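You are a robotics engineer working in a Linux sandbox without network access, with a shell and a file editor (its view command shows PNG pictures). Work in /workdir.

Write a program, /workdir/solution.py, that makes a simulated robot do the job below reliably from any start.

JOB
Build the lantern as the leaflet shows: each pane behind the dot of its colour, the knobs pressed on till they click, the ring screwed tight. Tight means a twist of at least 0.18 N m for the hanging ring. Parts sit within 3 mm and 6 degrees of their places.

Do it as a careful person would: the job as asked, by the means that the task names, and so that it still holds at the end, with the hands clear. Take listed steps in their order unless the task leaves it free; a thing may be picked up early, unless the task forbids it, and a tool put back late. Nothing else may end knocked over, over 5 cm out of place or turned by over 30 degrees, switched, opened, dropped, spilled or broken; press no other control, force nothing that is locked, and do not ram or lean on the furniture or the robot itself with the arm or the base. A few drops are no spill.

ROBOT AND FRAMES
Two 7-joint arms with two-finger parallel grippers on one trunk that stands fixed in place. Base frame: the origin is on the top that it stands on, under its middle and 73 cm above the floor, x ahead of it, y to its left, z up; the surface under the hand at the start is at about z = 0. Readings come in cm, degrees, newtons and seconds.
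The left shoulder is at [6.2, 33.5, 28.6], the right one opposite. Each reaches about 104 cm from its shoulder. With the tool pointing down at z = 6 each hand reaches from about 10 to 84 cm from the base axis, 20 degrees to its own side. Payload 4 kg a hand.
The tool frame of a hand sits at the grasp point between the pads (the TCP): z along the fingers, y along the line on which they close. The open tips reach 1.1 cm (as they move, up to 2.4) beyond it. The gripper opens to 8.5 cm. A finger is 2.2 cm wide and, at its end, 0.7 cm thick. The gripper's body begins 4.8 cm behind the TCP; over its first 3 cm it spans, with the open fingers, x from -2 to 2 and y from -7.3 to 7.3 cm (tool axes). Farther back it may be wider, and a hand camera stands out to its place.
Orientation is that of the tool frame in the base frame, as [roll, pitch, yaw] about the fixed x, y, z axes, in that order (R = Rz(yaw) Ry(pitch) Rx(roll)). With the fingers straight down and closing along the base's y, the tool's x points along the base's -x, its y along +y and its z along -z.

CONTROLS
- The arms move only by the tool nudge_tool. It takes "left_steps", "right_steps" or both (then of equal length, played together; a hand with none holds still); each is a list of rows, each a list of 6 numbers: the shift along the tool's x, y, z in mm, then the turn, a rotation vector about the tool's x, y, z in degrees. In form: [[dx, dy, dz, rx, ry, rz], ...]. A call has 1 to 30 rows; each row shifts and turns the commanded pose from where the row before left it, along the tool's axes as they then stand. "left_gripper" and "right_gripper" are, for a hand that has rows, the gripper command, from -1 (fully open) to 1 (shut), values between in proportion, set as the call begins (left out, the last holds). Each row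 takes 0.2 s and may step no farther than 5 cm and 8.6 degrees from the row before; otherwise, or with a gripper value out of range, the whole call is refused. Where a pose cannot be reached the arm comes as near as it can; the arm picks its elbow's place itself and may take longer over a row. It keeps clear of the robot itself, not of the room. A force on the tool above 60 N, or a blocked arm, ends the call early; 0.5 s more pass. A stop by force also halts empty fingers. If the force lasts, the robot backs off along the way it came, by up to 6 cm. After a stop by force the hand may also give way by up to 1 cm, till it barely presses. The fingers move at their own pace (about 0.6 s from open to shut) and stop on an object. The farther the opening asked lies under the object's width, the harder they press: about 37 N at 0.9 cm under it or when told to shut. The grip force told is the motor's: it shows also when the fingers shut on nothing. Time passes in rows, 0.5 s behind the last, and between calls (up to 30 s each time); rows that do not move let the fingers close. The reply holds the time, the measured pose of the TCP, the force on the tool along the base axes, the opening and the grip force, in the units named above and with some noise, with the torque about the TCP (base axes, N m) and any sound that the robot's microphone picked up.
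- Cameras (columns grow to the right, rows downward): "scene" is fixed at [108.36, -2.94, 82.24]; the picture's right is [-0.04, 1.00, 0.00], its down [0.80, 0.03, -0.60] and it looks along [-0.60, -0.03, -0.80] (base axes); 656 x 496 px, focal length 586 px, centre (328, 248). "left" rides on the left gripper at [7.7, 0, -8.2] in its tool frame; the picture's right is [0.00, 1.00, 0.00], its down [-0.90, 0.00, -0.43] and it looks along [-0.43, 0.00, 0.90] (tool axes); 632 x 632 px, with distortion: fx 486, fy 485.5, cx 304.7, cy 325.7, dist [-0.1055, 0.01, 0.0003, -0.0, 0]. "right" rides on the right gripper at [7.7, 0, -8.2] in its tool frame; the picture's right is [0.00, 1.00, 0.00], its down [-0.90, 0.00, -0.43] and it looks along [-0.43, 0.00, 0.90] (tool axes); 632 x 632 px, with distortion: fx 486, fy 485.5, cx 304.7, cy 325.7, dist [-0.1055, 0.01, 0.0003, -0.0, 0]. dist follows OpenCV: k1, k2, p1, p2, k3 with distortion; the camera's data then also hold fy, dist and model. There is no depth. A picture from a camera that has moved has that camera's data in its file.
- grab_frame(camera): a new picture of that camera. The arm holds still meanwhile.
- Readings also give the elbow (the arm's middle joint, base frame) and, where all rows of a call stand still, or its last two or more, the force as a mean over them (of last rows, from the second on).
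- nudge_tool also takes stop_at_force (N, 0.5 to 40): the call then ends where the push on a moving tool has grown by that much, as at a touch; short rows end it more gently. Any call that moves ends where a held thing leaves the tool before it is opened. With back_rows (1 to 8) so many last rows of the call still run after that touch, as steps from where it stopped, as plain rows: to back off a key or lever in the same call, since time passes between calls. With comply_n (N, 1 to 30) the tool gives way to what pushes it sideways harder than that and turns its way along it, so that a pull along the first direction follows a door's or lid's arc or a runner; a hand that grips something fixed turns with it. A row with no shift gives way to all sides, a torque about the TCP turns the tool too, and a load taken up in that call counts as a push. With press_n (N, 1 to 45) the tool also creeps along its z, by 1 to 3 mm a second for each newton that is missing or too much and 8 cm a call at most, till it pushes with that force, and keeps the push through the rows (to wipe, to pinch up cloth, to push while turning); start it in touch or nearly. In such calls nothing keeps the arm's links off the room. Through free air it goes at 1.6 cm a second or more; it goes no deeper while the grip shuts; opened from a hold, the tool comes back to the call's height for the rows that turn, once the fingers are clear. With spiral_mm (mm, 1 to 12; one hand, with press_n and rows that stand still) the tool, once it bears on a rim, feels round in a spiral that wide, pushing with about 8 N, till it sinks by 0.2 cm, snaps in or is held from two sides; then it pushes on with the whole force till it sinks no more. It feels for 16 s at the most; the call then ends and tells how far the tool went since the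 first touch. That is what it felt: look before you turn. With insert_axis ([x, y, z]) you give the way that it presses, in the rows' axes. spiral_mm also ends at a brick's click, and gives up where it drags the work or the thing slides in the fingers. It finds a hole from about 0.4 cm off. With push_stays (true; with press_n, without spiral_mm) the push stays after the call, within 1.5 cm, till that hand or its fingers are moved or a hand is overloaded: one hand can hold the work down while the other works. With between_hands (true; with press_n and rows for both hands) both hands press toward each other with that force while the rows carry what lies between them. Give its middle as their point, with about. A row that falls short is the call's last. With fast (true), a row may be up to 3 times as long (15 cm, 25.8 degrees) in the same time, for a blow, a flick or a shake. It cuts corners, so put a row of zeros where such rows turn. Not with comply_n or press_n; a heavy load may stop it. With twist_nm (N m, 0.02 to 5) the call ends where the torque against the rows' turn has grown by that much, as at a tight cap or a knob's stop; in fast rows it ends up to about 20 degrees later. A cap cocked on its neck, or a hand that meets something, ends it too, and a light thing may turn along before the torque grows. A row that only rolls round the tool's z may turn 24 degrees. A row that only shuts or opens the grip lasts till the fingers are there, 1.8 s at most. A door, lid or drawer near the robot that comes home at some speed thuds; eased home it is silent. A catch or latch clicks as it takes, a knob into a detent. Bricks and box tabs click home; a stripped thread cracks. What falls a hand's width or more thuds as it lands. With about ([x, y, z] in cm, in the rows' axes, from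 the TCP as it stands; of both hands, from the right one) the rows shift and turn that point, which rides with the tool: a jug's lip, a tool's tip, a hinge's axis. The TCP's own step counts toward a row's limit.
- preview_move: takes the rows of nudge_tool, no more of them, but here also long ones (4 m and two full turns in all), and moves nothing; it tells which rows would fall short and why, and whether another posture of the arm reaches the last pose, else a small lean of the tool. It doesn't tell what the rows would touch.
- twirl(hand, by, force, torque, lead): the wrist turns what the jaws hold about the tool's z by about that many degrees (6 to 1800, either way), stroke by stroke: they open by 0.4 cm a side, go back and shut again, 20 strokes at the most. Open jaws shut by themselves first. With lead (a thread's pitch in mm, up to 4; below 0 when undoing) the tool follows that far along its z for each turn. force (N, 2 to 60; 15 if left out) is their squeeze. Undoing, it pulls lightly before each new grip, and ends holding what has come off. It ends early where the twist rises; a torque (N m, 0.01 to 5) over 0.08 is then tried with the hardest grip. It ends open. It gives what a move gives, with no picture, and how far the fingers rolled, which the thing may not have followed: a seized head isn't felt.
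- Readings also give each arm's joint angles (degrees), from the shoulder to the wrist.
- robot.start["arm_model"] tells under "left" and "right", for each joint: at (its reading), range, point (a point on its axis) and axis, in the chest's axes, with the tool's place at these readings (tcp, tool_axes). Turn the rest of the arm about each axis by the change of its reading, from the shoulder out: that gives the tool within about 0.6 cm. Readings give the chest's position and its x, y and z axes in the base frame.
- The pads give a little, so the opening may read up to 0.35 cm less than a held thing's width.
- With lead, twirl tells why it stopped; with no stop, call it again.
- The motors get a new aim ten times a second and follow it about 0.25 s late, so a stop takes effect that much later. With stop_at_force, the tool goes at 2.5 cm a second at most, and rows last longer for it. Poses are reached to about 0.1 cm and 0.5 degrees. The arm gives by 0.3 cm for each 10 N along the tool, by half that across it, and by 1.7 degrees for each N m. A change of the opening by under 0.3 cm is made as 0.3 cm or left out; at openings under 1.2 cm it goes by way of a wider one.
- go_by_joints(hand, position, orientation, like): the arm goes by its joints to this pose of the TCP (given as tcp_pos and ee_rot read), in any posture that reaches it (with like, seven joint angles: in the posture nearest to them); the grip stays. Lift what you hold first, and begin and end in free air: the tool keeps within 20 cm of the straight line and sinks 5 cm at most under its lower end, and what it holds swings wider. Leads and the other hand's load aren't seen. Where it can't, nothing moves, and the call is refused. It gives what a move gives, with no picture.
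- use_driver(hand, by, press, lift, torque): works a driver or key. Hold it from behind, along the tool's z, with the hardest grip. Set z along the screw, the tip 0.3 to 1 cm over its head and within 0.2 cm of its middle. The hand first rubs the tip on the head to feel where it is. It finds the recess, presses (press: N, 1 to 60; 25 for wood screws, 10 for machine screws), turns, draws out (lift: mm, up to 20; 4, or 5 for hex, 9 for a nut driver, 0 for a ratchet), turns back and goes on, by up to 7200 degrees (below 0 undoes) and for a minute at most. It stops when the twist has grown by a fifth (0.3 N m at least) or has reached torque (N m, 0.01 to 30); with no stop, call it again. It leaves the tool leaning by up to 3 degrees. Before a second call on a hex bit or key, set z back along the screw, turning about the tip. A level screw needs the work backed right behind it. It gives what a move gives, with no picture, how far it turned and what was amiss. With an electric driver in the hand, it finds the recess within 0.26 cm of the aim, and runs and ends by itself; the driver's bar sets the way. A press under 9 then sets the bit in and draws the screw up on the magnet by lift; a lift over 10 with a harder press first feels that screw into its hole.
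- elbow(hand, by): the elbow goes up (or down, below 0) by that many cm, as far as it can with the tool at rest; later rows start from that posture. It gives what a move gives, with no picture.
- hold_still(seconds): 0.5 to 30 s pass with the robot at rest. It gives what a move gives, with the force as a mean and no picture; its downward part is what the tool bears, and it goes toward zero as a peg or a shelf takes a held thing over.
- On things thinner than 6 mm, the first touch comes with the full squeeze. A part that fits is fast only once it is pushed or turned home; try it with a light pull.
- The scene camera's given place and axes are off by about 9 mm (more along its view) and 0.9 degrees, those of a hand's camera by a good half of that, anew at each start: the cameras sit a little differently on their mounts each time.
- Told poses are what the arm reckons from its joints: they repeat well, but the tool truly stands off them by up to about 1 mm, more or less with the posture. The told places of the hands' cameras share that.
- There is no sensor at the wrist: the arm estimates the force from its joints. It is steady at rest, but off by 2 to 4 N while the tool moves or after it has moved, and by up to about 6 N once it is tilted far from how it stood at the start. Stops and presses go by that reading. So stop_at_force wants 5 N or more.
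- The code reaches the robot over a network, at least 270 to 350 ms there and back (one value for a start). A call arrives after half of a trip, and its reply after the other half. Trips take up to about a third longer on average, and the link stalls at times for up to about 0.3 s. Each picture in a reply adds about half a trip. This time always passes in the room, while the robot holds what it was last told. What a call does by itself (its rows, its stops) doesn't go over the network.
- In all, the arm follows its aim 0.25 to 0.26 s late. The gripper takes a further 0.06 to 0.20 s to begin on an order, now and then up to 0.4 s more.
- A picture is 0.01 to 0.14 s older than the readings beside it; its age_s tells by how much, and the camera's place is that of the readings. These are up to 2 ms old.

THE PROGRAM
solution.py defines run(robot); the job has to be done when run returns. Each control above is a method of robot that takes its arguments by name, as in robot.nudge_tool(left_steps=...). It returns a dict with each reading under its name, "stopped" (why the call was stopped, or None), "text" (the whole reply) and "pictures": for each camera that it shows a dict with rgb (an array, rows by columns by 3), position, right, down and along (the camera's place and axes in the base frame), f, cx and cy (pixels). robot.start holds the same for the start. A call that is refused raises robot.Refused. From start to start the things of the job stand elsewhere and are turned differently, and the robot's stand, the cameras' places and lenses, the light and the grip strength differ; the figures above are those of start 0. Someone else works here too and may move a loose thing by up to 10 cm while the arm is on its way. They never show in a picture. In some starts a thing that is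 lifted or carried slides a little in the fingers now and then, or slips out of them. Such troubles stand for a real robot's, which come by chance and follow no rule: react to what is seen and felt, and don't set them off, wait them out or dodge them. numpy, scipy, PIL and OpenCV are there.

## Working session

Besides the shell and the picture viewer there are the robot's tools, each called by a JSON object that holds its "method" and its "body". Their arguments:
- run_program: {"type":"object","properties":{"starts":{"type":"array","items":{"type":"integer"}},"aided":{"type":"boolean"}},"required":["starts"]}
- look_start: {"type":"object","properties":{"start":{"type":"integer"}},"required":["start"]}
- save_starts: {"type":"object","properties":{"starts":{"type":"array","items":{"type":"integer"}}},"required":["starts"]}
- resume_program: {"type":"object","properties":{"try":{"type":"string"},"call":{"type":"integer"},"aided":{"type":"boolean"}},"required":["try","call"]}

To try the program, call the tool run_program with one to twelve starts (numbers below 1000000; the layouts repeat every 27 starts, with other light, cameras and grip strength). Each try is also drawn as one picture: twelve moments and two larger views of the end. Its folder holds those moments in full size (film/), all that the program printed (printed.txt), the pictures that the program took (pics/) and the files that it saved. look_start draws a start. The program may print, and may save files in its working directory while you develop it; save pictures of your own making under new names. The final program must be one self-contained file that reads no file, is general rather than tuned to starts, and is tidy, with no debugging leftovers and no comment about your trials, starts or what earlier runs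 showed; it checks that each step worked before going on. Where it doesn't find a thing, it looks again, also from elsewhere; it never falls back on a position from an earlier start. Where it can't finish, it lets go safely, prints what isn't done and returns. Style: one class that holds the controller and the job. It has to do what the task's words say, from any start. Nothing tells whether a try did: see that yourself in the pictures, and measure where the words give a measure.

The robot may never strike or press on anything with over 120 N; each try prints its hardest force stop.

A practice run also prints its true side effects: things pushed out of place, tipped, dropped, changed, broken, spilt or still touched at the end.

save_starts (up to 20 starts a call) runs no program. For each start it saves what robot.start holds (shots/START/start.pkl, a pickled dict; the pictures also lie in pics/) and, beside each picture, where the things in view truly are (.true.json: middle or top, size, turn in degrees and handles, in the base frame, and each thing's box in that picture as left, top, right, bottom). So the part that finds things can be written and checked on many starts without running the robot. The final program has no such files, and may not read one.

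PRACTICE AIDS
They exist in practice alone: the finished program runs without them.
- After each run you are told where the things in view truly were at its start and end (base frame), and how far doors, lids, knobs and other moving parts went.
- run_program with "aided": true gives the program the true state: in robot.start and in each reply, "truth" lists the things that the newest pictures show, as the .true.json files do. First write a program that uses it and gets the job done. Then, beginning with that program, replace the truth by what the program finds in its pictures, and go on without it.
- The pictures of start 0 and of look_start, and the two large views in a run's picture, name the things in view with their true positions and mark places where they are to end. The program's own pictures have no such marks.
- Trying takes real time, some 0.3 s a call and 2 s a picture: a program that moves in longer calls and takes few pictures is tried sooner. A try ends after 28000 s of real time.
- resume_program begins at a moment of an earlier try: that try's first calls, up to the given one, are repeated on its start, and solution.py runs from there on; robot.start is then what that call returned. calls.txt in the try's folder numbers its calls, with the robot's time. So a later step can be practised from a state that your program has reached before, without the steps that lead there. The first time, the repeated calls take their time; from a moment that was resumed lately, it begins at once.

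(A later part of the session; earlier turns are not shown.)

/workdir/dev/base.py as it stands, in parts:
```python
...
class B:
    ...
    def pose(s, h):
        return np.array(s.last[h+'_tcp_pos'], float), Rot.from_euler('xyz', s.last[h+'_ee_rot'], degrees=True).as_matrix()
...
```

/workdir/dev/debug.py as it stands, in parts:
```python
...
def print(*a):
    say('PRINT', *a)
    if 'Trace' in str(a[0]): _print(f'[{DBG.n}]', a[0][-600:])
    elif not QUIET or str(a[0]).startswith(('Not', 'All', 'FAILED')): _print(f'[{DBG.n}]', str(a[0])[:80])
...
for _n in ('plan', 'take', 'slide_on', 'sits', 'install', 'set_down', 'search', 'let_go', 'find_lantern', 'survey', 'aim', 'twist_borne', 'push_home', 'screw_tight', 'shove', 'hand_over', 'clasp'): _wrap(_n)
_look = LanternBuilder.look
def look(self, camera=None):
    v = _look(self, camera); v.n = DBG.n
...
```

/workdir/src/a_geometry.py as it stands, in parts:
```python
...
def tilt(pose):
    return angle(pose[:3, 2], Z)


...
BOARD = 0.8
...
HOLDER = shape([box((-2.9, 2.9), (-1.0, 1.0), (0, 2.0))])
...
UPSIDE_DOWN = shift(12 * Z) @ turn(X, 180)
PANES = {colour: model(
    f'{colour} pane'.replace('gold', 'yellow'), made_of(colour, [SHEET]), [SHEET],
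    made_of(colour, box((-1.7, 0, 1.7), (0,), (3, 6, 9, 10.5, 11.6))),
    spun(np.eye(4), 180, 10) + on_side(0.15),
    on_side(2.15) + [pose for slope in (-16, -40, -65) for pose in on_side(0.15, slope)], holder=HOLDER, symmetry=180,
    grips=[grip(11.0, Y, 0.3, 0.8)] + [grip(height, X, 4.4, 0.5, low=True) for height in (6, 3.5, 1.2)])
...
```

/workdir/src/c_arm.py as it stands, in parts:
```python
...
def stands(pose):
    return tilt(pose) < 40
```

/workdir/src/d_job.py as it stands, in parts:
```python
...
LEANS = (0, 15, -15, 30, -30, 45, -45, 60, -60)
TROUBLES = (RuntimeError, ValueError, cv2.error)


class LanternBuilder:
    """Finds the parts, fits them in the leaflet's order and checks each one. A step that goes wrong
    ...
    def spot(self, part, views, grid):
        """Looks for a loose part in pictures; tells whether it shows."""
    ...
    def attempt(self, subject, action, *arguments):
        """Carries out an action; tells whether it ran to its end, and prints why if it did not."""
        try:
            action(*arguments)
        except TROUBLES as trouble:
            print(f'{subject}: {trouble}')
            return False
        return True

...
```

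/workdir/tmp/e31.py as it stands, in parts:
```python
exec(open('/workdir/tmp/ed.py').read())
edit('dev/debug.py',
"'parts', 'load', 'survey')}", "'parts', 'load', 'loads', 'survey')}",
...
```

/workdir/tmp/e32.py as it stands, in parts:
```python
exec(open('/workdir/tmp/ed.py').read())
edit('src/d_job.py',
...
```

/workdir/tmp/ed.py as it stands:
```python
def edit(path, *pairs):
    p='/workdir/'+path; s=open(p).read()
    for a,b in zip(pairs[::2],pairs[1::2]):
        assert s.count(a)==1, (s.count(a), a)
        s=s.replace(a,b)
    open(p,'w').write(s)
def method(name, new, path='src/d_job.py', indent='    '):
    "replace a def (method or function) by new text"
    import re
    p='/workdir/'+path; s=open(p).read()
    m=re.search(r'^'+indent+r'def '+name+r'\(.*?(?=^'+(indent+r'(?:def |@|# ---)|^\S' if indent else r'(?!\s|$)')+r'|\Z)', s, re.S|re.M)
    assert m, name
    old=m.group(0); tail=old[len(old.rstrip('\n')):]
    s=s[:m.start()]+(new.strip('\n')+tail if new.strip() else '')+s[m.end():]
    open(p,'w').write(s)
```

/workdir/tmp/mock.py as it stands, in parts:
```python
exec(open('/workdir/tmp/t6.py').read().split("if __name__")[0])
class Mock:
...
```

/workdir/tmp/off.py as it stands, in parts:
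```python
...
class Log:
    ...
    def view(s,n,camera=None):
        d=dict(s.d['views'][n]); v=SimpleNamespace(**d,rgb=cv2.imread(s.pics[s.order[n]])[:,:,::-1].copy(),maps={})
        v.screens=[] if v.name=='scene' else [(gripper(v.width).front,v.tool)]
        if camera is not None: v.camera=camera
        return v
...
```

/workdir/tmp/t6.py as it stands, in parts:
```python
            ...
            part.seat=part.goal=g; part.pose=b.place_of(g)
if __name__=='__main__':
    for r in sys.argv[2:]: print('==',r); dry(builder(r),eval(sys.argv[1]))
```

{"method": "run_program", "body": {"starts": [6,8,12,19,24,25,65,68,80]}}

```text
start 6: the program ran to its end; ended at 156 s after 61 calls; force stops 0; side effects: none; picture: runs/021_start6/film.png
truly, at the start (base frame, cm): lantern frame middle [46.5, -6.9, 7.6], turned 122.0 degrees; lantern candlestick middle [33.6, 15.8, 4.6], turned 10.0 degrees; drip pan middle [37.9, 21.1, 1.4], turned 135.0 degrees; lantern candle middle [33.4, 6.8, 1.0], turned -135.0 degrees; red lantern pane middle [64.9, -19.3, 6.8], turned 135.0 degrees; yellow lantern pane middle [65.8, -28.4, 6.8], turned 135.0 degrees; green lantern pane middle [66.9, -13.1, 6.8], turned 135.0 degrees; blue lantern pane middle [72.0, -26.4, 6.8], turned 135.0 degrees; red lantern pane middle [56.7, -27.5, 6.8], turned 135.0 degrees; yellow lantern pane middle [74.0, -20.1, 6.8], turned 135.0 degrees; green lantern pane middle [58.7, -21.3, 6.8], turned 135.0 degrees; blue lantern pane middle [63.8, -34.6, 6.8], turned 135.0 degrees; lantern roof middle [16.7, 20.1, 5.0], turned 25.0 degrees; lantern crown middle [31.8, 27.3, 1.7], turned 135.0 degrees; smoke hood middle [29.1, 34.6, 1.4], turned 133.0 degrees; acorn knob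 middle [69.4, -7.1, 1.9], turned 135.0 degrees
truly, at the end (base frame, cm): lantern frame middle [46.5, -6.9, 7.6], turned 122.0 degrees; lantern candlestick middle [33.6, 15.8, 4.6], turned 10.0 degrees; drip pan middle [37.9, 21.1, 1.4], turned 135.0 degrees; lantern candle middle [33.4, 6.8, 1.0], turned -135.0 degrees; red lantern pane middle [64.9, -19.3, 6.8], turned 135.0 degrees; yellow lantern pane middle [65.8, -28.4, 6.8], turned 135.0 degrees; green lantern pane middle [66.9, -13.1, 6.8], turned 135.0 degrees; blue lantern pane middle [72.0, -26.4, 6.8], turned 135.0 degrees; red lantern pane middle [56.7, -27.5, 6.8], turned 135.0 degrees; yellow lantern pane middle [74.0, -20.1, 6.8], turned 135.0 degrees; green lantern pane middle [58.7, -21.3, 6.8], turned 135.0 degrees; blue lantern pane middle [63.8, -34.6, 6.8], turned 135.0 degrees; lantern roof middle [16.7, 20.1, 5.0], turned 25.0 degrees; lantern crown middle [31.8, 27.3, 1.7], turned 135.0 degrees; smoke hood middle [29.1, 34.6, 1.4], turned 133.0 degrees; acorn knob middle [69.4, -7.1, 1.9], turned 135.0 degrees
[61] in f
    try: r = g(self, *a, **k)
             ~^^^^^^^^^^^^^^^
  File "solution.py", line 1136, in survey
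    self.spot(part, views[1:], GRID)
    ~~~~~~~~~^^^^^^^^^^^^^^^^^^^^^^^
  File "solution.py", line 1863, in f
    try: r = g(self, *a, **k)
             ~^^^^^^^^^^^^^^^
  File "solution.py", line 1110, in spot
    self.holders += [pose] * (part.kind.holder is HOLDER and tilt(pose) < 5 and pose[2, 3] < BOARD + 0.4)
                    ~~~~~~~^~~~~~~~~~~~~~~~~~~~~~~~~~~~~~~~~~~~~~~~~~~~~~~~~~~~~~~~~~~~~~~~~~~~~~~~~~~~~~
TypeError: can't multiply sequence by non-int of type 'numpy.bool'

start 8: the program ran to its end; ended at 146 s after 59 calls; force stops 0; side effects: none; picture: runs/021_start8/film.png
truly, at the start (base frame, cm): lantern frame middle [47.1, -8.1, 7.6], turned 101.0 degrees; lantern candlestick middle [49.2, 10.4, 4.6], turned 114.0 degrees; drip pan middle [58.3, 13.7, 1.4], turned 91.0 degrees; lantern candle middle [44.5, 16.4, 3.3], turned 171.0 degrees; red lantern pane middle [47.7, -34.5, 6.8], turned 90.0 degrees; yellow lantern pane middle [41.9, -41.5, 6.8], turned 90.0 degrees; green lantern pane middle [53.5, -31.5, 6.8], turned 90.0 degrees; blue lantern pane middle [47.7, -44.5, 6.8], turned 90.0 degrees; red lantern pane middle [36.1, -34.5, 6.8], turned 90.0 degrees; yellow lantern pane middle [53.5, -41.5, 6.8], turned 90.0 degrees; green lantern pane middle [41.9, -31.5, 6.8], turned 90.0 degrees; blue lantern pane middle [36.1, -44.5, 6.8], turned 90.0 degrees; lantern roof middle [41.2, 34.2, 5.0], turned -35.0 degrees; lantern crown middle [59.7, 29.3, 1.7], turned -75.0 degrees; smoke hood middle [56.6, 37.5, 1.1], turned 170.0 degrees; acorn knob middle [59.5, -29.0, 1.9], turned 90.0 degrees
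truly, at the end (base frame, cm): lantern frame middle [47.1, -8.1, 7.6], turned 101.0 degrees; lantern candlestick middle [49.2, 10.4, 4.6], turned 114.0 degrees; drip pan middle [58.3, 13.7, 1.4], turned 91.0 degrees; lantern candle middle [44.5, 16.4, 3.3], turned 171.0 degrees; red lantern pane middle [47.7, -34.5, 6.8], turned 90.0 degrees; yellow lantern pane middle [41.9, -41.5, 6.8], turned 90.0 degrees; green lantern pane middle [53.5, -31.5, 6.8], turned 90.0 degrees; blue lantern pane middle [47.7, -44.5, 6.8], turned 90.0 degrees; red lantern pane middle [36.1, -34.5, 6.8], turned 90.0 degrees; yellow lantern pane middle [53.5, -41.5, 6.8], turned 90.0 degrees; green lantern pane middle [41.9, -31.5, 6.8], turned 90.0 degrees; blue lantern pane middle [36.1, -44.5, 6.8], turned 90.0 degrees; lantern roof middle [41.2, 34.2, 5.0], turned -35.0 degrees; lantern crown middle [59.7, 29.3, 1.7], turned -75.0 degrees; smoke hood middle [56.6, 37.5, 1.1], turned 170.0 degrees; acorn knob middle [59.5, -29.0, 1.9], turned 90.0 degrees
[59] in f
    try: r = g(self, *a, **k)
             ~^^^^^^^^^^^^^^^
  File "solution.py", line 1136, in survey
    self.spot(part, views[1:], GRID)
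    ~~~~~~~~~^^^^^^^^^^^^^^^^^^^^^^^
  File "solution.py", line 1863, in f
    try: r = g(self, *a, **k)
             ~^^^^^^^^^^^^^^^
  File "solution.py", line 1110, in spot
    self.holders += [pose] * (part.kind.holder is HOLDER and tilt(pose) < 5 and pose[2, 3] < BOARD + 0.4)
                    ~~~~~~~^~~~~~~~~~~~~~~~~~~~~~~~~~~~~~~~~~~~~~~~~~~~~~~~~~~~~~~~~~~~~~~~~~~~~~~~~~~~~~
TypeError: can't multiply sequence by non-int of type 'numpy.bool'

start 12: the program ran to its end; ended at 146 s after 59 calls; force stops 0; side effects: none; picture: runs/021_start12/film.png
truly, at the start (base frame, cm): lantern frame middle [48.0, -5.5, 7.6], turned 4.0 degrees; lantern candlestick middle [48.8, 17.2, 4.6], turned -7.0 degrees; drip pan middle [58.7, 12.1, 1.4], turned -3.0 degrees; lantern candle middle [44.3, 9.5, 3.3], turned -73.0 degrees; red lantern pane middle [47.7, -34.5, 6.8], turned 90.0 degrees; yellow lantern pane middle [41.9, -41.5, 6.8], turned 90.0 degrees; green lantern pane middle [53.5, -31.5, 6.8], turned 90.0 degrees; blue lantern pane middle [47.7, -44.5, 6.8], turned 90.0 degrees; red lantern pane middle [36.1, -34.5, 6.8], turned 90.0 degrees; yellow lantern pane middle [53.5, -41.5, 6.8], turned 90.0 degrees; green lantern pane middle [41.9, -31.5, 6.8], turned 90.0 degrees; blue lantern pane middle [36.1, -44.5, 6.8], turned 90.0 degrees; lantern roof middle [35.0, 31.8, 4.9], turned -159.0 degrees; lantern crown middle [37.6, 18.1, 1.7], turned -64.0 degrees; smoke hood middle [53.7, 34.9, 1.4], turned -157.0 degrees; acorn knob middle [59.5, -29.0, 1.9], turned 90.0 degrees
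truly, at the end (base frame, cm): lantern frame middle [48.0, -5.5, 7.6], turned 4.0 degrees; lantern candlestick middle [48.8, 17.2, 4.6], turned -7.0 degrees; drip pan middle [58.7, 12.1, 1.4], turned -3.0 degrees; lantern candle middle [44.3, 9.5, 3.3], turned -73.0 degrees; red lantern pane middle [47.7, -34.5, 6.8], turned 90.0 degrees; yellow lantern pane middle [41.9, -41.5, 6.8], turned 90.0 degrees; green lantern pane middle [53.5, -31.5, 6.8], turned 90.0 degrees; blue lantern pane middle [47.7, -44.5, 6.8], turned 90.0 degrees; red lantern pane middle [36.1, -34.5, 6.8], turned 90.0 degrees; yellow lantern pane middle [53.5, -41.5, 6.8], turned 90.0 degrees; green lantern pane middle [41.9, -31.5, 6.8], turned 90.0 degrees; blue lantern pane middle [36.1, -44.5, 6.8], turned 90.0 degrees; lantern roof middle [35.0, 31.8, 4.9], turned -159.0 degrees; lantern crown middle [37.6, 18.1, 1.7], turned -64.0 degrees; smoke hood middle [53.7, 34.9, 1.4], turned -157.0 degrees; acorn knob middle [59.5, -29.0, 1.9], turned 90.0 degrees
[59] in f
    try: r = g(self, *a, **k)
             ~^^^^^^^^^^^^^^^
  File "solution.py", line 1136, in survey
    self.spot(part, views[1:], GRID)
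    ~~~~~~~~~^^^^^^^^^^^^^^^^^^^^^^^
  File "solution.py", line 1863, in f
    try: r = g(self, *a, **k)
             ~^^^^^^^^^^^^^^^
  File "solution.py", line 1110, in spot
    self.holders += [pose] * (part.kind.holder is HOLDER and tilt(pose) < 5 and pose[2, 3] < BOARD + 0.4)
                    ~~~~~~~^~~~~~~~~~~~~~~~~~~~~~~~~~~~~~~~~~~~~~~~~~~~~~~~~~~~~~~~~~~~~~~~~~~~~~~~~~~~~~
TypeError: can't multiply sequence by non-int of type 'numpy.bool'

start 19: the program ran to its end; ended at 145 s after 59 calls; force stops 0; side effects: none; picture: runs/021_start19/film.png
truly, at the start (base frame, cm): lantern frame middle [42.8, -8.8, 7.6], turned -74.0 degrees; lantern candlestick middle [49.5, 11.2, 4.6], turned 90.0 degrees; drip pan middle [58.8, 10.0, 1.4], turned 140.0 degrees; lantern candle middle [39.5, 15.3, 3.3], turned 62.0 degrees; red lantern pane middle [48.5, -33.9, 6.8], turned 87.0 degrees; yellow lantern pane middle [42.4, -40.6, 6.8], turned 87.0 degrees; green lantern pane middle [54.5, -31.2, 6.8], turned 87.0 degrees; blue lantern pane middle [48.0, -43.9, 6.8], turned 87.0 degrees; red lantern pane middle [36.9, -33.4, 6.8], turned 87.0 degrees; yellow lantern pane middle [54.0, -41.2, 6.8], turned 87.0 degrees; green lantern pane middle [42.9, -30.7, 6.8], turned 87.0 degrees; blue lantern pane middle [36.4, -43.3, 6.8], turned 87.0 degrees; lantern roof middle [44.3, 28.5, 5.0], turned 142.0 degrees; lantern crown middle [60.1, 22.5, 1.7], turned -44.0 degrees; smoke hood middle [60.8, 39.4, 0.6], turned -19.0 degrees; acorn knob middle [60.6, -29.1, 1.9], turned 87.0 degrees
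truly, at the end (base frame, cm): lantern frame middle [42.8, -8.8, 7.6], turned -74.0 degrees; lantern candlestick middle [49.5, 11.2, 4.6], turned 90.0 degrees; drip pan middle [58.8, 10.0, 1.4], turned 140.0 degrees; lantern candle middle [39.5, 15.3, 3.3], turned 62.0 degrees; red lantern pane middle [48.5, -33.9, 6.8], turned 87.0 degrees; yellow lantern pane middle [42.4, -40.6, 6.8], turned 87.0 degrees; green lantern pane middle [54.5, -31.2, 6.8], turned 87.0 degrees; blue lantern pane middle [48.0, -43.9, 6.8], turned 87.0 degrees; red lantern pane middle [36.9, -33.4, 6.8], turned 87.0 degrees; yellow lantern pane middle [54.0, -41.2, 6.8], turned 87.0 degrees; green lantern pane middle [42.9, -30.7, 6.8], turned 87.0 degrees; blue lantern pane middle [36.4, -43.3, 6.8], turned 87.0 degrees; lantern roof middle [44.3, 28.5, 5.0], turned 142.0 degrees; lantern crown middle [60.1, 22.5, 1.7], turned -44.0 degrees; smoke hood middle [60.8, 39.4, 0.6], turned -19.0 degrees; acorn knob middle [60.6, -29.1, 1.9], turned 87.0 degrees
[59] in f
    try: r = g(self, *a, **k)
             ~^^^^^^^^^^^^^^^
  File "solution.py", line 1136, in survey
    self.spot(part, views[1:], GRID)
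    ~~~~~~~~~^^^^^^^^^^^^^^^^^^^^^^^
  File "solution.py", line 1863, in f
    try: r = g(self, *a, **k)
             ~^^^^^^^^^^^^^^^
  File "solution.py", line 1110, in spot
    self.holders += [pose] * (part.kind.holder is HOLDER and tilt(pose) < 5 and pose[2, 3] < BOARD + 0.4)
                    ~~~~~~~^~~~~~~~~~~~~~~~~~~~~~~~~~~~~~~~~~~~~~~~~~~~~~~~~~~~~~~~~~~~~~~~~~~~~~~~~~~~~~
TypeError: can't multiply sequence by non-int of type 'numpy.bool'

start 24: the program ran to its end; ended at 154 s after 64 calls; force stops 0; side effects: none; picture: runs/021_start24/film.png
truly, at the start (base frame, cm): lantern frame middle [48.0, -1.6, 7.6], turned 19.0 degrees; lantern candlestick middle [37.1, 14.4, 4.6], turned -78.0 degrees; drip pan middle [40.9, 22.3, 1.4], turned 62.0 degrees; lantern candle middle [29.6, 10.0, 3.3], turned 135.0 degrees; red lantern pane middle [65.3, -18.4, 6.8], turned 135.0 degrees; yellow lantern pane middle [66.1, -27.5, 6.8], turned 135.0 degrees; green lantern pane middle [67.3, -12.2, 6.8], turned 135.0 degrees; blue lantern pane middle [72.3, -25.5, 6.8], turned 135.0 degrees; red lantern pane middle [57.1, -26.6, 6.8], turned 135.0 degrees; yellow lantern pane middle [74.3, -19.3, 6.8], turned 135.0 degrees; green lantern pane middle [59.1, -20.4, 6.8], turned 135.0 degrees; blue lantern pane middle [64.1, -33.7, 6.8], turned 135.0 degrees; lantern roof middle [14.0, 14.6, 5.0], turned -132.0 degrees; lantern crown middle [23.8, 40.0, 0.9], turned -22.0 degrees; smoke hood middle [30.4, 23.3, 1.4], turned -121.0 degrees; acorn knob middle [67.4, -6.5, 1.5], turned -84.0 degrees
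truly, at the end (base frame, cm): lantern frame middle [48.0, -1.6, 7.6], turned 19.0 degrees; lantern candlestick middle [37.1, 14.4, 4.6], turned -78.0 degrees; drip pan middle [40.9, 22.3, 1.4], turned 62.0 degrees; lantern candle middle [29.6, 10.0, 3.3], turned 135.0 degrees; red lantern pane middle [65.3, -18.4, 6.8], turned 135.0 degrees; yellow lantern pane middle [66.1, -27.5, 6.8], turned 135.0 degrees; green lantern pane middle [67.3, -12.2, 6.8], turned 135.0 degrees; blue lantern pane middle [72.3, -25.5, 6.8], turned 135.0 degrees; red lantern pane middle [57.1, -26.6, 6.8], turned 135.0 degrees; yellow lantern pane middle [74.3, -19.3, 6.8], turned 135.0 degrees; green lantern pane middle [59.1, -20.4, 6.8], turned 135.0 degrees; blue lantern pane middle [64.1, -33.7, 6.8], turned 135.0 degrees; lantern roof middle [14.0, 14.6, 5.0], turned -132.0 degrees; lantern crown middle [23.8, 40.0, 0.9], turned -22.0 degrees; smoke hood middle [30.4, 23.3, 1.4], turned -121.0 degrees; acorn knob middle [67.4, -6.5, 1.5], turned -84.0 degrees
[64] in f
    try: r = g(self, *a, **k)
             ~^^^^^^^^^^^^^^^
  File "solution.py", line 1136, in survey
    self.spot(part, views[1:], GRID)
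    ~~~~~~~~~^^^^^^^^^^^^^^^^^^^^^^^
  File "solution.py", line 1863, in f
    try: r = g(self, *a, **k)
             ~^^^^^^^^^^^^^^^
  File "solution.py", line 1110, in spot
    self.holders += [pose] * (part.kind.holder is HOLDER and tilt(pose) < 5 and pose[2, 3] < BOARD + 0.4)
                    ~~~~~~~^~~~~~~~~~~~~~~~~~~~~~~~~~~~~~~~~~~~~~~~~~~~~~~~~~~~~~~~~~~~~~~~~~~~~~~~~~~~~~
TypeError: can't multiply sequence by non-int of type 'numpy.bool'

start 25: the program ran to its end; ended at 149 s after 59 calls; force stops 0; side effects: none; picture: runs/021_start25/film.png
truly, at the start (base frame, cm): lantern frame middle [44.8, -8.4, 7.6], turned 85.0 degrees; lantern candlestick middle [44.6, 16.6, 4.6], turned -99.0 degrees; drip pan middle [57.8, 11.8, 1.4], turned 90.0 degrees; lantern candle middle [51.2, 13.4, 3.3], turned -177.0 degrees; red lantern pane middle [47.6, -34.5, 6.8], turned 91.0 degrees; yellow lantern pane middle [42.0, -41.6, 6.8], turned 91.0 degrees; green lantern pane middle [53.3, -31.4, 6.8], turned 91.0 degrees; blue lantern pane middle [47.8, -44.5, 6.8], turned 91.0 degrees; red lantern pane middle [36.0, -34.8, 6.8], turned 91.0 degrees; yellow lantern pane middle [53.6, -41.4, 6.8], turned 91.0 degrees; green lantern pane middle [41.7, -31.6, 6.8], turned 91.0 degrees; blue lantern pane middle [36.2, -44.8, 6.8], turned 91.0 degrees; lantern roof middle [40.3, 32.0, 5.0], turned -160.0 degrees; lantern crown middle [61.0, 22.6, 1.7], turned -57.0 degrees; smoke hood middle [56.7, 34.9, 1.2], turned 77.0 degrees; acorn knob middle [59.3, -28.7, 1.9], turned 91.0 degrees
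truly, at the end (base frame, cm): lantern frame middle [44.8, -8.4, 7.6], turned 85.0 degrees; lantern candlestick middle [44.6, 16.6, 4.6], turned -99.0 degrees; drip pan middle [57.8, 11.8, 1.4], turned 90.0 degrees; lantern candle middle [51.2, 13.4, 3.3], turned -177.0 degrees; red lantern pane middle [47.6, -34.5, 6.8], turned 91.0 degrees; yellow lantern pane middle [42.0, -41.6, 6.8], turned 91.0 degrees; green lantern pane middle [53.3, -31.4, 6.8], turned 91.0 degrees; blue lantern pane middle [47.8, -44.5, 6.8], turned 91.0 degrees; red lantern pane middle [36.0, -34.8, 6.8], turned 91.0 degrees; yellow lantern pane middle [53.6, -41.4, 6.8], turned 91.0 degrees; green lantern pane middle [41.7, -31.6, 6.8], turned 91.0 degrees; blue lantern pane middle [36.2, -44.8, 6.8], turned 91.0 degrees; lantern roof middle [40.3, 32.0, 5.0], turned -160.0 degrees; lantern crown middle [61.0, 22.6, 1.7], turned -57.0 degrees; smoke hood middle [56.7, 34.9, 1.2], turned 77.0 degrees; acorn knob middle [59.3, -28.7, 1.9], turned 91.0 degrees
[59] in f
    try: r = g(self, *a, **k)
             ~^^^^^^^^^^^^^^^
  File "solution.py", line 1136, in survey
    self.spot(part, views[1:], GRID)
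    ~~~~~~~~~^^^^^^^^^^^^^^^^^^^^^^^
  File "solution.py", line 1863, in f
    try: r = g(self, *a, **k)
             ~^^^^^^^^^^^^^^^
  File "solution.py", line 1110, in spot
    self.holders += [pose] * (part.kind.holder is HOLDER and tilt(pose) < 5 and pose[2, 3] < BOARD + 0.4)
                    ~~~~~~~^~~~~~~~~~~~~~~~~~~~~~~~~~~~~~~~~~~~~~~~~~~~~~~~~~~~~~~~~~~~~~~~~~~~~~~~~~~~~~
TypeError: can't multiply sequence by non-int of type 'numpy.bool'

start 65: the program ran to its end; ended at 159 s after 63 calls; force stops 0; side effects: none; picture: runs/021_start65/film.png
truly, at the start (base frame, cm): lantern frame middle [48.6, -1.0, 7.6], turned -19.0 degrees; lantern candlestick middle [32.8, 18.3, 4.6], turned 56.0 degrees; drip pan middle [41.5, 19.4, 1.4], turned 131.0 degrees; lantern candle middle [30.7, 9.2, 3.3], turned 131.0 degrees; red lantern pane middle [65.2, -19.0, 6.8], turned 135.0 degrees; yellow lantern pane middle [66.0, -28.0, 6.8], turned 135.0 degrees; green lantern pane middle [67.2, -12.7, 6.8], turned 135.0 degrees; blue lantern pane middle [72.3, -26.0, 6.8], turned 135.0 degrees; red lantern pane middle [57.0, -27.2, 6.8], turned 135.0 degrees; yellow lantern pane middle [74.2, -19.8, 6.8], turned 135.0 degrees; green lantern pane middle [59.0, -20.9, 6.8], turned 135.0 degrees; blue lantern pane middle [64.1, -34.2, 6.8], turned 135.0 degrees; lantern roof middle [18.5, 14.4, 5.0], turned -140.0 degrees; lantern crown middle [21.9, 40.5, 0.9], turned 95.0 degrees; smoke hood middle [27.0, 26.7, 1.4], turned 19.0 degrees; acorn knob middle [70.2, -5.3, 1.5], turned -159.0 degrees
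truly, at the end (base frame, cm): lantern frame middle [48.6, -1.0, 7.6], turned -19.0 degrees; lantern candlestick middle [32.8, 18.3, 4.6], turned 56.0 degrees; drip pan middle [41.5, 19.4, 1.4], turned 131.0 degrees; lantern candle middle [30.7, 9.2, 3.3], turned 131.0 degrees; red lantern pane middle [65.2, -19.0, 6.8], turned 135.0 degrees; yellow lantern pane middle [66.0, -28.0, 6.8], turned 135.0 degrees; green lantern pane middle [67.2, -12.7, 6.8], turned 135.0 degrees; blue lantern pane middle [72.3, -26.0, 6.8], turned 135.0 degrees; red lantern pane middle [57.0, -27.2, 6.8], turned 135.0 degrees; yellow lantern pane middle [74.2, -19.8, 6.8], turned 135.0 degrees; green lantern pane middle [59.0, -20.9, 6.8], turned 135.0 degrees; blue lantern pane middle [64.1, -34.2, 6.8], turned 135.0 degrees; lantern roof middle [18.5, 14.4, 5.0], turned -140.0 degrees; lantern crown middle [21.9, 40.5, 0.9], turned 95.0 degrees; smoke hood middle [27.0, 26.7, 1.4], turned 19.0 degrees; acorn knob middle [70.2, -5.3, 1.5], turned -159.0 degrees
[63] in f
    try: r = g(self, *a, **k)
             ~^^^^^^^^^^^^^^^
  File "solution.py", line 1136, in survey
    self.spot(part, views[1:], GRID)
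    ~~~~~~~~~^^^^^^^^^^^^^^^^^^^^^^^
  File "solution.py", line 1863, in f
    try: r = g(self, *a, **k)
             ~^^^^^^^^^^^^^^^
  File "solution.py", line 1110, in spot
    self.holders += [pose] * (part.kind.holder is HOLDER and tilt(pose) < 5 and pose[2, 3] < BOARD + 0.4)
                    ~~~~~~~^~~~~~~~~~~~~~~~~~~~~~~~~~~~~~~~~~~~~~~~~~~~~~~~~~~~~~~~~~~~~~~~~~~~~~~~~~~~~~
TypeError: can't multiply sequence by non-int of type 'numpy.bool'

start 68: the program ran to its end; ended at 152 s after 64 calls; force stops 0; side effects: none; picture: runs/021_start68/film.png
truly, at the start (base frame, cm): lantern frame middle [46.5, -1.4, 7.6], turned -14.0 degrees; lantern candlestick middle [33.4, 13.1, 4.6], turned -102.0 degrees; drip pan middle [39.1, 22.7, 1.4], turned 37.0 degrees; lantern candle middle [27.5, 7.7, 3.3], turned 162.0 degrees; red lantern pane middle [64.9, -18.2, 6.8], turned 137.0 degrees; yellow lantern pane middle [66.1, -27.2, 6.8], turned 137.0 degrees; green lantern pane middle [66.6, -11.9, 6.8], turned 137.0 degrees; blue lantern pane middle [72.3, -24.9, 6.8], turned 137.0 degrees; red lantern pane middle [57.0, -26.7, 6.8], turned 137.0 degrees; yellow lantern pane middle [74.0, -18.6, 6.8], turned 137.0 degrees; green lantern pane middle [58.8, -20.4, 6.8], turned 137.0 degrees; blue lantern pane middle [64.4, -33.5, 6.8], turned 137.0 degrees; lantern roof middle [13.4, 17.6, 5.0], turned 26.0 degrees; lantern crown middle [20.6, 38.7, 0.9], turned 149.0 degrees; smoke hood middle [26.0, 30.3, 1.4], turned -126.0 degrees; acorn knob middle [68.9, -5.7, 1.9], turned 137.0 degrees
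truly, at the end (base frame, cm): lantern frame middle [46.5, -1.4, 7.6], turned -14.0 degrees; lantern candlestick middle [33.4, 13.1, 4.6], turned -102.0 degrees; drip pan middle [39.1, 22.7, 1.4], turned 37.0 degrees; lantern candle middle [27.5, 7.7, 3.3], turned 162.0 degrees; red lantern pane middle [64.9, -18.2, 6.8], turned 137.0 degrees; yellow lantern pane middle [66.1, -27.2, 6.8], turned 137.0 degrees; green lantern pane middle [66.6, -11.9, 6.8], turned 137.0 degrees; blue lantern pane middle [72.3, -24.9, 6.8], turned 137.0 degrees; red lantern pane middle [57.0, -26.7, 6.8], turned 137.0 degrees; yellow lantern pane middle [74.0, -18.6, 6.8], turned 137.0 degrees; green lantern pane middle [58.8, -20.4, 6.8], turned 137.0 degrees; blue lantern pane middle [64.4, -33.5, 6.8], turned 137.0 degrees; lantern roof middle [13.4, 17.6, 5.0], turned 26.0 degrees; lantern crown middle [20.6, 38.7, 0.9], turned 149.0 degrees; smoke hood middle [26.0, 30.3, 1.4], turned -126.0 degrees; acorn knob middle [68.9, -5.7, 1.9], turned 137.0 degrees
[64] in f
    try: r = g(self, *a, **k)
             ~^^^^^^^^^^^^^^^
  File "solution.py", line 1136, in survey
    self.spot(part, views[1:], GRID)
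    ~~~~~~~~~^^^^^^^^^^^^^^^^^^^^^^^
  File "solution.py", line 1863, in f
    try: r = g(self, *a, **k)
             ~^^^^^^^^^^^^^^^
  File "solution.py", line 1110, in spot
    self.holders += [pose] * (part.kind.holder is HOLDER and tilt(pose) < 5 and pose[2, 3] < BOARD + 0.4)
                    ~~~~~~~^~~~~~~~~~~~~~~~~~~~~~~~~~~~~~~~~~~~~~~~~~~~~~~~~~~~~~~~~~~~~~~~~~~~~~~~~~~~~~
TypeError: can't multiply sequence by non-int of type 'numpy.bool'

start 80: the program ran to its end; ended at 154 s after 62 calls; force stops 0; side effects: none; picture: runs/021_start80/film.png
truly, at the start (base frame, cm): lantern frame middle [46.5, -2.0, 7.6], turned 19.0 degrees; lantern candlestick middle [40.9, 8.9, 2.5], turned 35.0 degrees; drip pan middle [41.2, 20.7, 1.4], turned -113.0 degrees; lantern candle middle [29.6, 14.1, 3.3], turned -166.0 degrees; red lantern pane middle [65.2, -19.0, 6.8], turned 135.0 degrees; yellow lantern pane middle [66.0, -28.0, 6.8], turned 135.0 degrees; green lantern pane middle [67.2, -12.7, 6.8], turned 135.0 degrees; blue lantern pane middle [72.3, -26.0, 6.8], turned 135.0 degrees; red lantern pane middle [57.0, -27.2, 6.8], turned 135.0 degrees; yellow lantern pane middle [74.2, -19.8, 6.8], turned 135.0 degrees; green lantern pane middle [59.0, -20.9, 6.8], turned 135.0 degrees; blue lantern pane middle [64.1, -34.2, 6.8], turned 135.0 degrees; lantern roof middle [14.4, 16.8, 5.0], turned -155.0 degrees; lantern crown middle [37.2, 27.3, 1.7], turned 133.0 degrees; smoke hood middle [21.9, 32.0, 1.4], turned -64.0 degrees; acorn knob middle [69.7, -6.7, 1.9], turned 135.0 degrees
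truly, at the end (base frame, cm): lantern frame middle [46.5, -2.0, 7.6], turned 19.0 degrees; lantern candlestick middle [40.9, 8.9, 2.5], turned 35.0 degrees; drip pan middle [41.2, 20.7, 1.4], turned -113.0 degrees; lantern candle middle [29.6, 14.1, 3.3], turned -166.0 degrees; red lantern pane middle [65.2, -19.0, 6.8], turned 135.0 degrees; yellow lantern pane middle [66.0, -28.0, 6.8], turned 135.0 degrees; green lantern pane middle [67.2, -12.7, 6.8], turned 135.0 degrees; blue lantern pane middle [72.3, -26.0, 6.8], turned 135.0 degrees; red lantern pane middle [57.0, -27.2, 6.8], turned 135.0 degrees; yellow lantern pane middle [74.2, -19.8, 6.8], turned 135.0 degrees; green lantern pane middle [59.0, -20.9, 6.8], turned 135.0 degrees; blue lantern pane middle [64.1, -34.2, 6.8], turned 135.0 degrees; lantern roof middle [14.4, 16.8, 5.0], turned -155.0 degrees; lantern crown middle [37.2, 27.3, 1.7], turned 133.0 degrees; smoke hood middle [21.9, 32.0, 1.4], turned -64.0 degrees; acorn knob middle [69.7, -6.7, 1.9], turned 135.0 degrees
[62] in f
    try: r = g(self, *a, **k)
             ~^^^^^^^^^^^^^^^
  File "solution.py", line 1136, in survey
    self.spot(part, views[1:], GRID)
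    ~~~~~~~~~^^^^^^^^^^^^^^^^^^^^^^^
  File "solution.py", line 1863, in f
    try: r = g(self, *a, **k)
             ~^^^^^^^^^^^^^^^
  File "solution.py", line 1110, in spot
    self.holders += [pose] * (part.kind.holder is HOLDER and tilt(pose) < 5 and pose[2, 3] < BOARD + 0.4)
                    ~~~~~~~^~~~~~~~~~~~~~~~~~~~~~~~~~~~~~~~~~~~~~~~~~~~~~~~~~~~~~~~~~~~~~~~~~~~~~~~~~~~~~
TypeError: can't multiply sequence by non-int of type 'numpy.bool'
```

```bash
cd /workdir; grep -nE '\] \* (\(|bool|kind|fallen|way)|falls \*' src/*.py | cut -c1-190
```

```text
src/b_vision.py:138:    points = kind.points[a[edge]] * (1 - share) + kind.points[b[edge]] * share
src/b_vision.py:149:    for thing, place in screens + view.screens + [(kind, pose)] * kind.opaque:
src/b_vision.py:161:    best = np.argmax(fall[:, 1:-1] * (1 - 0.4 * np.abs(offsets[3:-3]) / (reach + 1)), axis=1)
src/b_vision.py:245:    for rest, support in itertools.product(kind.rests + kind.falls * fallen, supports):
src/b_vision.py:260:    return screens + [(kind.holder, pose)] * bool(kind.holder and stands(pose))
src/d_job.py:67:        things = [self.frame] * bool(self.frame) + [part for part in self.parts if part.seat]
src/d_job.py:321:            self.holders += [pose] * (part.kind.holder is HOLDER and tilt(pose) < 5 and pose[2, 3] < BOARD + 0.4)
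src/d_job.py:472:            return [place] * (goal.onward is None or lean > 81)
src/d_job.py:541:        poses = [part.pose] + [part.pose @ UPSIDE_DOWN] * (lies and kind in PANES.values())
src/d_job.py:596:                found += [(cost + abs(lean) / 30 + 0.5 * bool(yaw % 180), hand, tool)] * (cost < math.inf)
src/d_job.py:892:            self.doubts += ['a knob did not click'] * (sits and not self.clicked)
```

```bash
cd /workdir; cat > tmp/e33.py <<'EOF'
exec(open('/workdir/tmp/ed.py').read())
edit('src/b_vision.py',
"screens + view.screens + [(kind, pose)] * kind.opaque:", "screens + view.screens + ([(kind, pose)] if kind.opaque else []):",
"itertools.product(kind.rests + kind.falls * fallen, supports)", "itertools.product(kind.rests + (kind.falls if fallen else []), supports)",
"    return screens + [(kind.holder, pose)] * bool(kind.holder and stands(pose))", "    return screens + [(kind.holder, pose)] if kind.holder and stands(pose) else screens")
edit('src/d_job.py',
"things = [self.frame] * bool(self.frame) + [part for part in self.parts if part.seat]", "things = [self.frame] + [part for part in self.parts if part.seat] if self.frame else []",
"            self.holders += [pose] * (part.kind.holder is HOLDER and tilt(pose) < 5 and pose[2, 3] < BOARD + 0.4)\n",
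"            if part.kind.holder is HOLDER and tilt(pose) < 5 and pose[2, 3] < BOARD + 0.4:\n                self.holders.append(pose)\n",
"return [place] * (goal.onward is None or lean > 81)", "return [place] if goal.onward is None or lean > 81 else []",
"poses = [part.pose] + [part.pose @ UPSIDE_DOWN] * (lies and kind in PANES.values())", "poses = [part.pose, part.pose @ UPSIDE_DOWN] if lies and kind in PANES.values() else [part.pose]",
"""                found += [(cost + abs(lean) / 30 + 0.5 * bool(yaw % 180), hand, tool)] * (cost < math.inf)
        return found
""", """                found.append((cost + abs(lean) / 30 + 0.5 * bool(yaw % 180), hand, tool))
        return [pusher for pusher in found if pusher[0] < math.inf]
""",
"            self.doubts += ['a knob did not click'] * (sits and not self.clicked)\n", "            if sits and not self.clicked:\n                self.doubts.append('a knob did not click')\n",
"TROUBLES = (RuntimeError, ValueError, cv2.error)\n", "",
"        except TROUBLES as trouble:\n", "        except Exception as trouble:\n")
edit('dev/debug.py',
"_look = LanternBuilder.look\n", """_attempt = LanternBuilder.attempt
def attempt(self, subject, action, *a):
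    def g(*a):
        try: action(*a)
        except RuntimeError: raise
        except Exception: print(traceback.format_exc()); raise
    return _attempt(self, subject, g, *a)
LanternBuilder.attempt = attempt
_look = LanternBuilder.look
""")
EOF
python3 tmp/e33.py; cat > tmp/t8.py <<'EOF'
exec(open('/workdir/tmp/t6.py').read().split("if __name__")[0])
# redo spot() calls of a log: pane searches with fallen poses
run=sys.argv[1]; L=Log(run)
for line in open(glob.glob(L.dir+'/**/log.txt',recursive=True)[0]):
    if '= spot' in line and 'pane' in line and int(line[1:line.index(']')])>70: print(line[:140].rstrip())
EOF
for r in 019_start54 019_start58 019_start59 019_start60 019_start62 019_start64 019_start65 019_start68 019_start72 019_start80; do echo $r; python3 tmp/t8.py $r | awk '{k=$4; if (k!=p || $6!=q) print; p=k; q=$6}' | cut -c1-120 | head -8; done
```

```text
019_start54
[293]   = spot yellow pane False (66.57 -28.75 9.72 tilt 0.8 yaw 134.9 ax 34) q 0.39 [0.8s cpu, sim 772.6, real 1136]
[326]   = spot yellow pane True (65.85 -28.87 1.02 tilt 27.8 yaw 133.9 ax 53) q 0.58 [3.1s cpu, sim 830.4, real 1205]
[333]   = spot yellow pane False (65.85 -28.87 1.02 tilt 27.8 yaw 133.9 ax 53) q 0.30 [0.7s cpu, sim 860.7, real 1234]
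[366]   = spot yellow pane True (65.77 -28.98 0.30 tilt 26.0 yaw 135.6 ax 53) q 0.76 [3.0s cpu, sim 919.9, real 1302]
[423]   = spot green pane True (76.92 -2.58 0.89 tilt 90.0 yaw -38.8 ax -129) q 0.97 [1.0s cpu, sim 1077.5, real 1472]
[533]   = spot yellow pane True (75.04 -19.65 3.03 tilt 89.7 yaw -44.7 ax -135) q 0.76 [0.7s cpu, sim 1390.5, real 1881]
[685]   = spot green pane True (65.76 -4.07 0.08 tilt 90.0 yaw -132.7 ax 137) q 0.98 [0.9s cpu, sim 1858.1, real 2485]
[712]   = spot yellow pane False (66.14 -28.76 0.30 tilt 26.0 yaw 139.0 ax 57) q 0.23 [0.8s cpu, sim 1938.0, real 2563]
019_start58
[217]   = spot red pane True (35.10 -34.80 3.16 tilt 104.3 yaw -92.2 ax 178) q 0.92 [0.6s cpu, sim 573.9, real 838]
[386]   = spot green pane True (54.07 -32.19 1.87 tilt 0.5 yaw 90.4 ax 29) q 0.82 [0.7s cpu, sim 1008.9, real 1358]
[426]   = spot yellow pane True (53.43 -41.49 0.80 tilt 0.0 yaw 90.7 ax -62) q 0.86 [0.8s cpu, sim 1106.3, real 1475]
[456]   = spot red pane True (28.98 20.35 0.09 tilt 90.0 yaw -152.9 ax 117) q 0.96 [0.8s cpu, sim 1192.6, real 1579]
019_start59
[177]   = spot red pane False (35.42 -34.75 12.42 tilt 0.0 yaw 90.7 ax 180) q 0.23 [0.7s cpu, sim 472.6, real 790]
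[749]   = spot green pane True (43.98 -31.51 3.00 tilt 4.9 yaw 91.6 ax -175) q 0.81 [0.8s cpu, sim 1881.3, real 2500]
019_start60
[286]   = spot green pane True (58.28 -22.06 0.80 tilt 0.0 yaw 131.5 ax -102) q 0.87 [0.8s cpu, sim 798.1, real 1156]
[392]   = spot red pane False (65.62 -18.61 8.60 tilt 0.1 yaw 134.8 ax 45) q 0.48 [0.7s cpu, sim 1062.8, real 1473]
[434]   = spot red pane True (64.62 -19.73 0.09 tilt 19.1 yaw 139.9 ax 45) q 0.69 [0.6s cpu, sim 1153.1, real 1579]
[448]   = spot green pane True (66.81 -13.33 0.81 tilt 3.5 yaw 133.2 ax 51) q 0.54 [0.7s cpu, sim 1197.0, real 1620]
[522]   = spot yellow pane True (74.36 -19.72 0.80 tilt 0.0 yaw 133.9 ax -30) q 0.80 [0.8s cpu, sim 1379.2, real 1836]
[553]   = spot red pane True (64.66 -19.68 0.83 tilt 30.0 yaw 133.4 ax 43) q 0.62 [0.7s cpu, sim 1462.3, real 1959]
[559]   = spot red pane False (64.66 -19.68 0.83 tilt 30.0 yaw 133.4 ax 43) q 0.28 [0.6s cpu, sim 1489.7, real 1983]
[758]   = spot green pane True (67.96 -11.96 0.99 tilt 3.0 yaw 134.1 ax 35) q 0.58 [1.0s cpu, sim 1974.7, real 2495]
019_start62
[220]   = spot red pane True (22.42 -34.66 0.95 tilt 90.0 yaw 90.1 ax 0) q 0.95 [0.9s cpu, sim 605.7, real 922]
019_start64
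[228]   = spot blue pane False (64.46 -34.73 12.89 tilt 0.1 yaw 135.1 ax -90) q 0.34 [0.7s cpu, sim 572.7, real 937]
[389]   = spot yellow pane False (65.90 -28.07 0.56 tilt 1.0 yaw 134.9 ax 22) q 0.41 [0.6s cpu, sim 986.3, real 1560]
[526]   = spot blue pane False (64.46 -34.73 12.89 tilt 0.1 yaw 135.1 ax -90) q 0.38 [0.7s cpu, sim 1324.9, real 1972]
[657]   = spot yellow pane False (65.90 -28.07 0.56 tilt 1.0 yaw 134.9 ax 22) q 0.42 [0.8s cpu, sim 1611.5, real 2269]
[787]   = spot blue pane False (64.46 -34.73 12.89 tilt 0.1 yaw 135.1 ax -90) q 0.31 [0.8s cpu, sim 1890.7, real 2560]
[874]   = spot yellow pane False (65.90 -28.07 0.56 tilt 1.0 yaw 134.9 ax 22) q 0.41 [0.8s cpu, sim 2077.3, real 2753]
019_start65
[310]   = spot green pane False (59.71 -21.79 8.87 tilt 0.0 yaw 135.5 ax 62) q 0.34 [0.8s cpu, sim 847.9, real 1194]
[414]   = spot blue pane False (62.93 -34.88 11.75 tilt 0.0 yaw 135.1 ax -131) q 0.51 [0.8s cpu, sim 1077.8, real 1455]
[459]   = spot blue pane True (62.84 -36.38 0.81 tilt 0.0 yaw 21.2 ax -116) q 0.53 [0.8s cpu, sim 1176.1, real 1571]
[488]   = spot yellow pane False (64.62 -27.24 11.42 tilt 0.0 yaw 135.6 ax -114) q 0.36 [0.7s cpu, sim 1246.0, real 1644
[668]   = spot yellow pane True (71.14 -25.88 4.96 tilt 105.8 yaw -67.9 ax -160) q 0.96 [0.7s cpu, sim 1705.3, real 2201
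[702]   = spot green pane False (59.71 -21.79 8.87 tilt 0.0 yaw 135.5 ax 62) q 0.36 [0.7s cpu, sim 1892.8, real 2426]
[834]   = spot yellow pane True (77.21 -20.67 2.41 tilt 95.9 yaw 150.1 ax 63) q 0.80 [0.8s cpu, sim 2184.9, real 2767]
[873]   = spot blue pane False (62.84 -36.38 0.81 tilt 0.0 yaw 21.2 ax -116) q 0.35 [0.8s cpu, sim 2328.3, real 2929]
019_start68
[350]   = spot yellow pane False (67.31 -28.73 13.31 tilt 0.1 yaw 136.9 ax 47) q 0.21 [0.8s cpu, sim 935.8, real 1371]
[398]   = spot yellow pane True (66.72 -28.00 3.03 tilt 71.9 yaw -43.6 ax -134) q 0.93 [0.7s cpu, sim 1048.6, real 1502]
[504]   = spot yellow pane False (73.98 -18.88 12.93 tilt 0.0 yaw 137.1 ax -139) q 0.08 [0.7s cpu, sim 1350.6, real 1915
[539]   = spot yellow pane True (74.11 -18.86 0.81 tilt 0.0 yaw 134.8 ax 53) q 0.82 [4.0s cpu, sim 1412.3, real 1997]
019_start72
[379]   = spot red pane False (65.38 -18.01 13.35 tilt 0.0 yaw 131.3 ax -113) q 0.38 [0.7s cpu, sim 1090.3, real 1551]
[414]   = spot red pane True (64.37 -18.98 0.38 tilt 27.5 yaw 131.9 ax 41) q 0.61 [3.3s cpu, sim 1153.0, real 1634]
[421]   = spot red pane False (64.37 -18.98 0.38 tilt 27.5 yaw 131.9 ax 41) q 0.27 [0.6s cpu, sim 1191.2, real 1676]
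[523]   = spot blue pane True (82.36 -15.51 3.87 tilt 104.5 yaw -18.8 ax -109) q 0.95 [0.8s cpu, sim 1453.7, real 1982]
[589]   = spot red pane True (67.54 -18.31 1.90 tilt 89.9 yaw 122.6 ax 33) q 0.95 [0.7s cpu, sim 1673.3, real 2303]
[631]   = spot green pane True (72.26 -10.25 2.43 tilt 98.4 yaw 93.7 ax 6) q 0.90 [0.7s cpu, sim 1810.9, real 2454]
[789]   = spot red pane True (68.25 -18.63 0.94 tilt 90.0 yaw 132.3 ax 42) q 0.92 [0.8s cpu, sim 2330.0, real 3127]
019_start80
[326]   = spot blue pane True (64.05 -34.60 0.92 tilt 27.2 yaw 140.0 ax 49) q 0.83 [0.6s cpu, sim 917.6, real 1325]
[332]   = spot blue pane False (64.05 -34.60 0.92 tilt 27.2 yaw 140.0 ax 49) q 0.29 [0.6s cpu, sim 946.4, real 1356]
[365]   = spot blue pane True (63.95 -34.44 0.84 tilt 27.0 yaw 139.1 ax 48) q 0.66 [3.0s cpu, sim 1004.5, real 1429]
[451]   = spot green pane False (66.80 -11.30 8.37 tilt 0.1 yaw 138.7 ax 49) q 0.29 [0.7s cpu, sim 1261.1, real 1715]
[550]   = spot blue pane True (73.23 -24.87 0.80 tilt 0.0 yaw 139.1 ax 11) q 0.90 [0.8s cpu, sim 1480.3, real 1961]
[582]   = spot yellow pane True (74.66 -18.25 1.27 tilt 13.6 yaw 139.3 ax -42) q 0.86 [0.6s cpu, sim 1569.6, real 2067]
[663]   = spot blue pane False (63.95 -34.44 0.84 tilt 27.0 yaw 139.1 ax 48) q 0.39 [0.8s cpu, sim 1800.0, real 2498]
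[783]   = spot yellow pane True (67.14 -27.13 0.88 tilt 2.5 yaw 138.7 ax 46) q 0.53 [0.8s cpu, sim 2079.8, real 2779]
```

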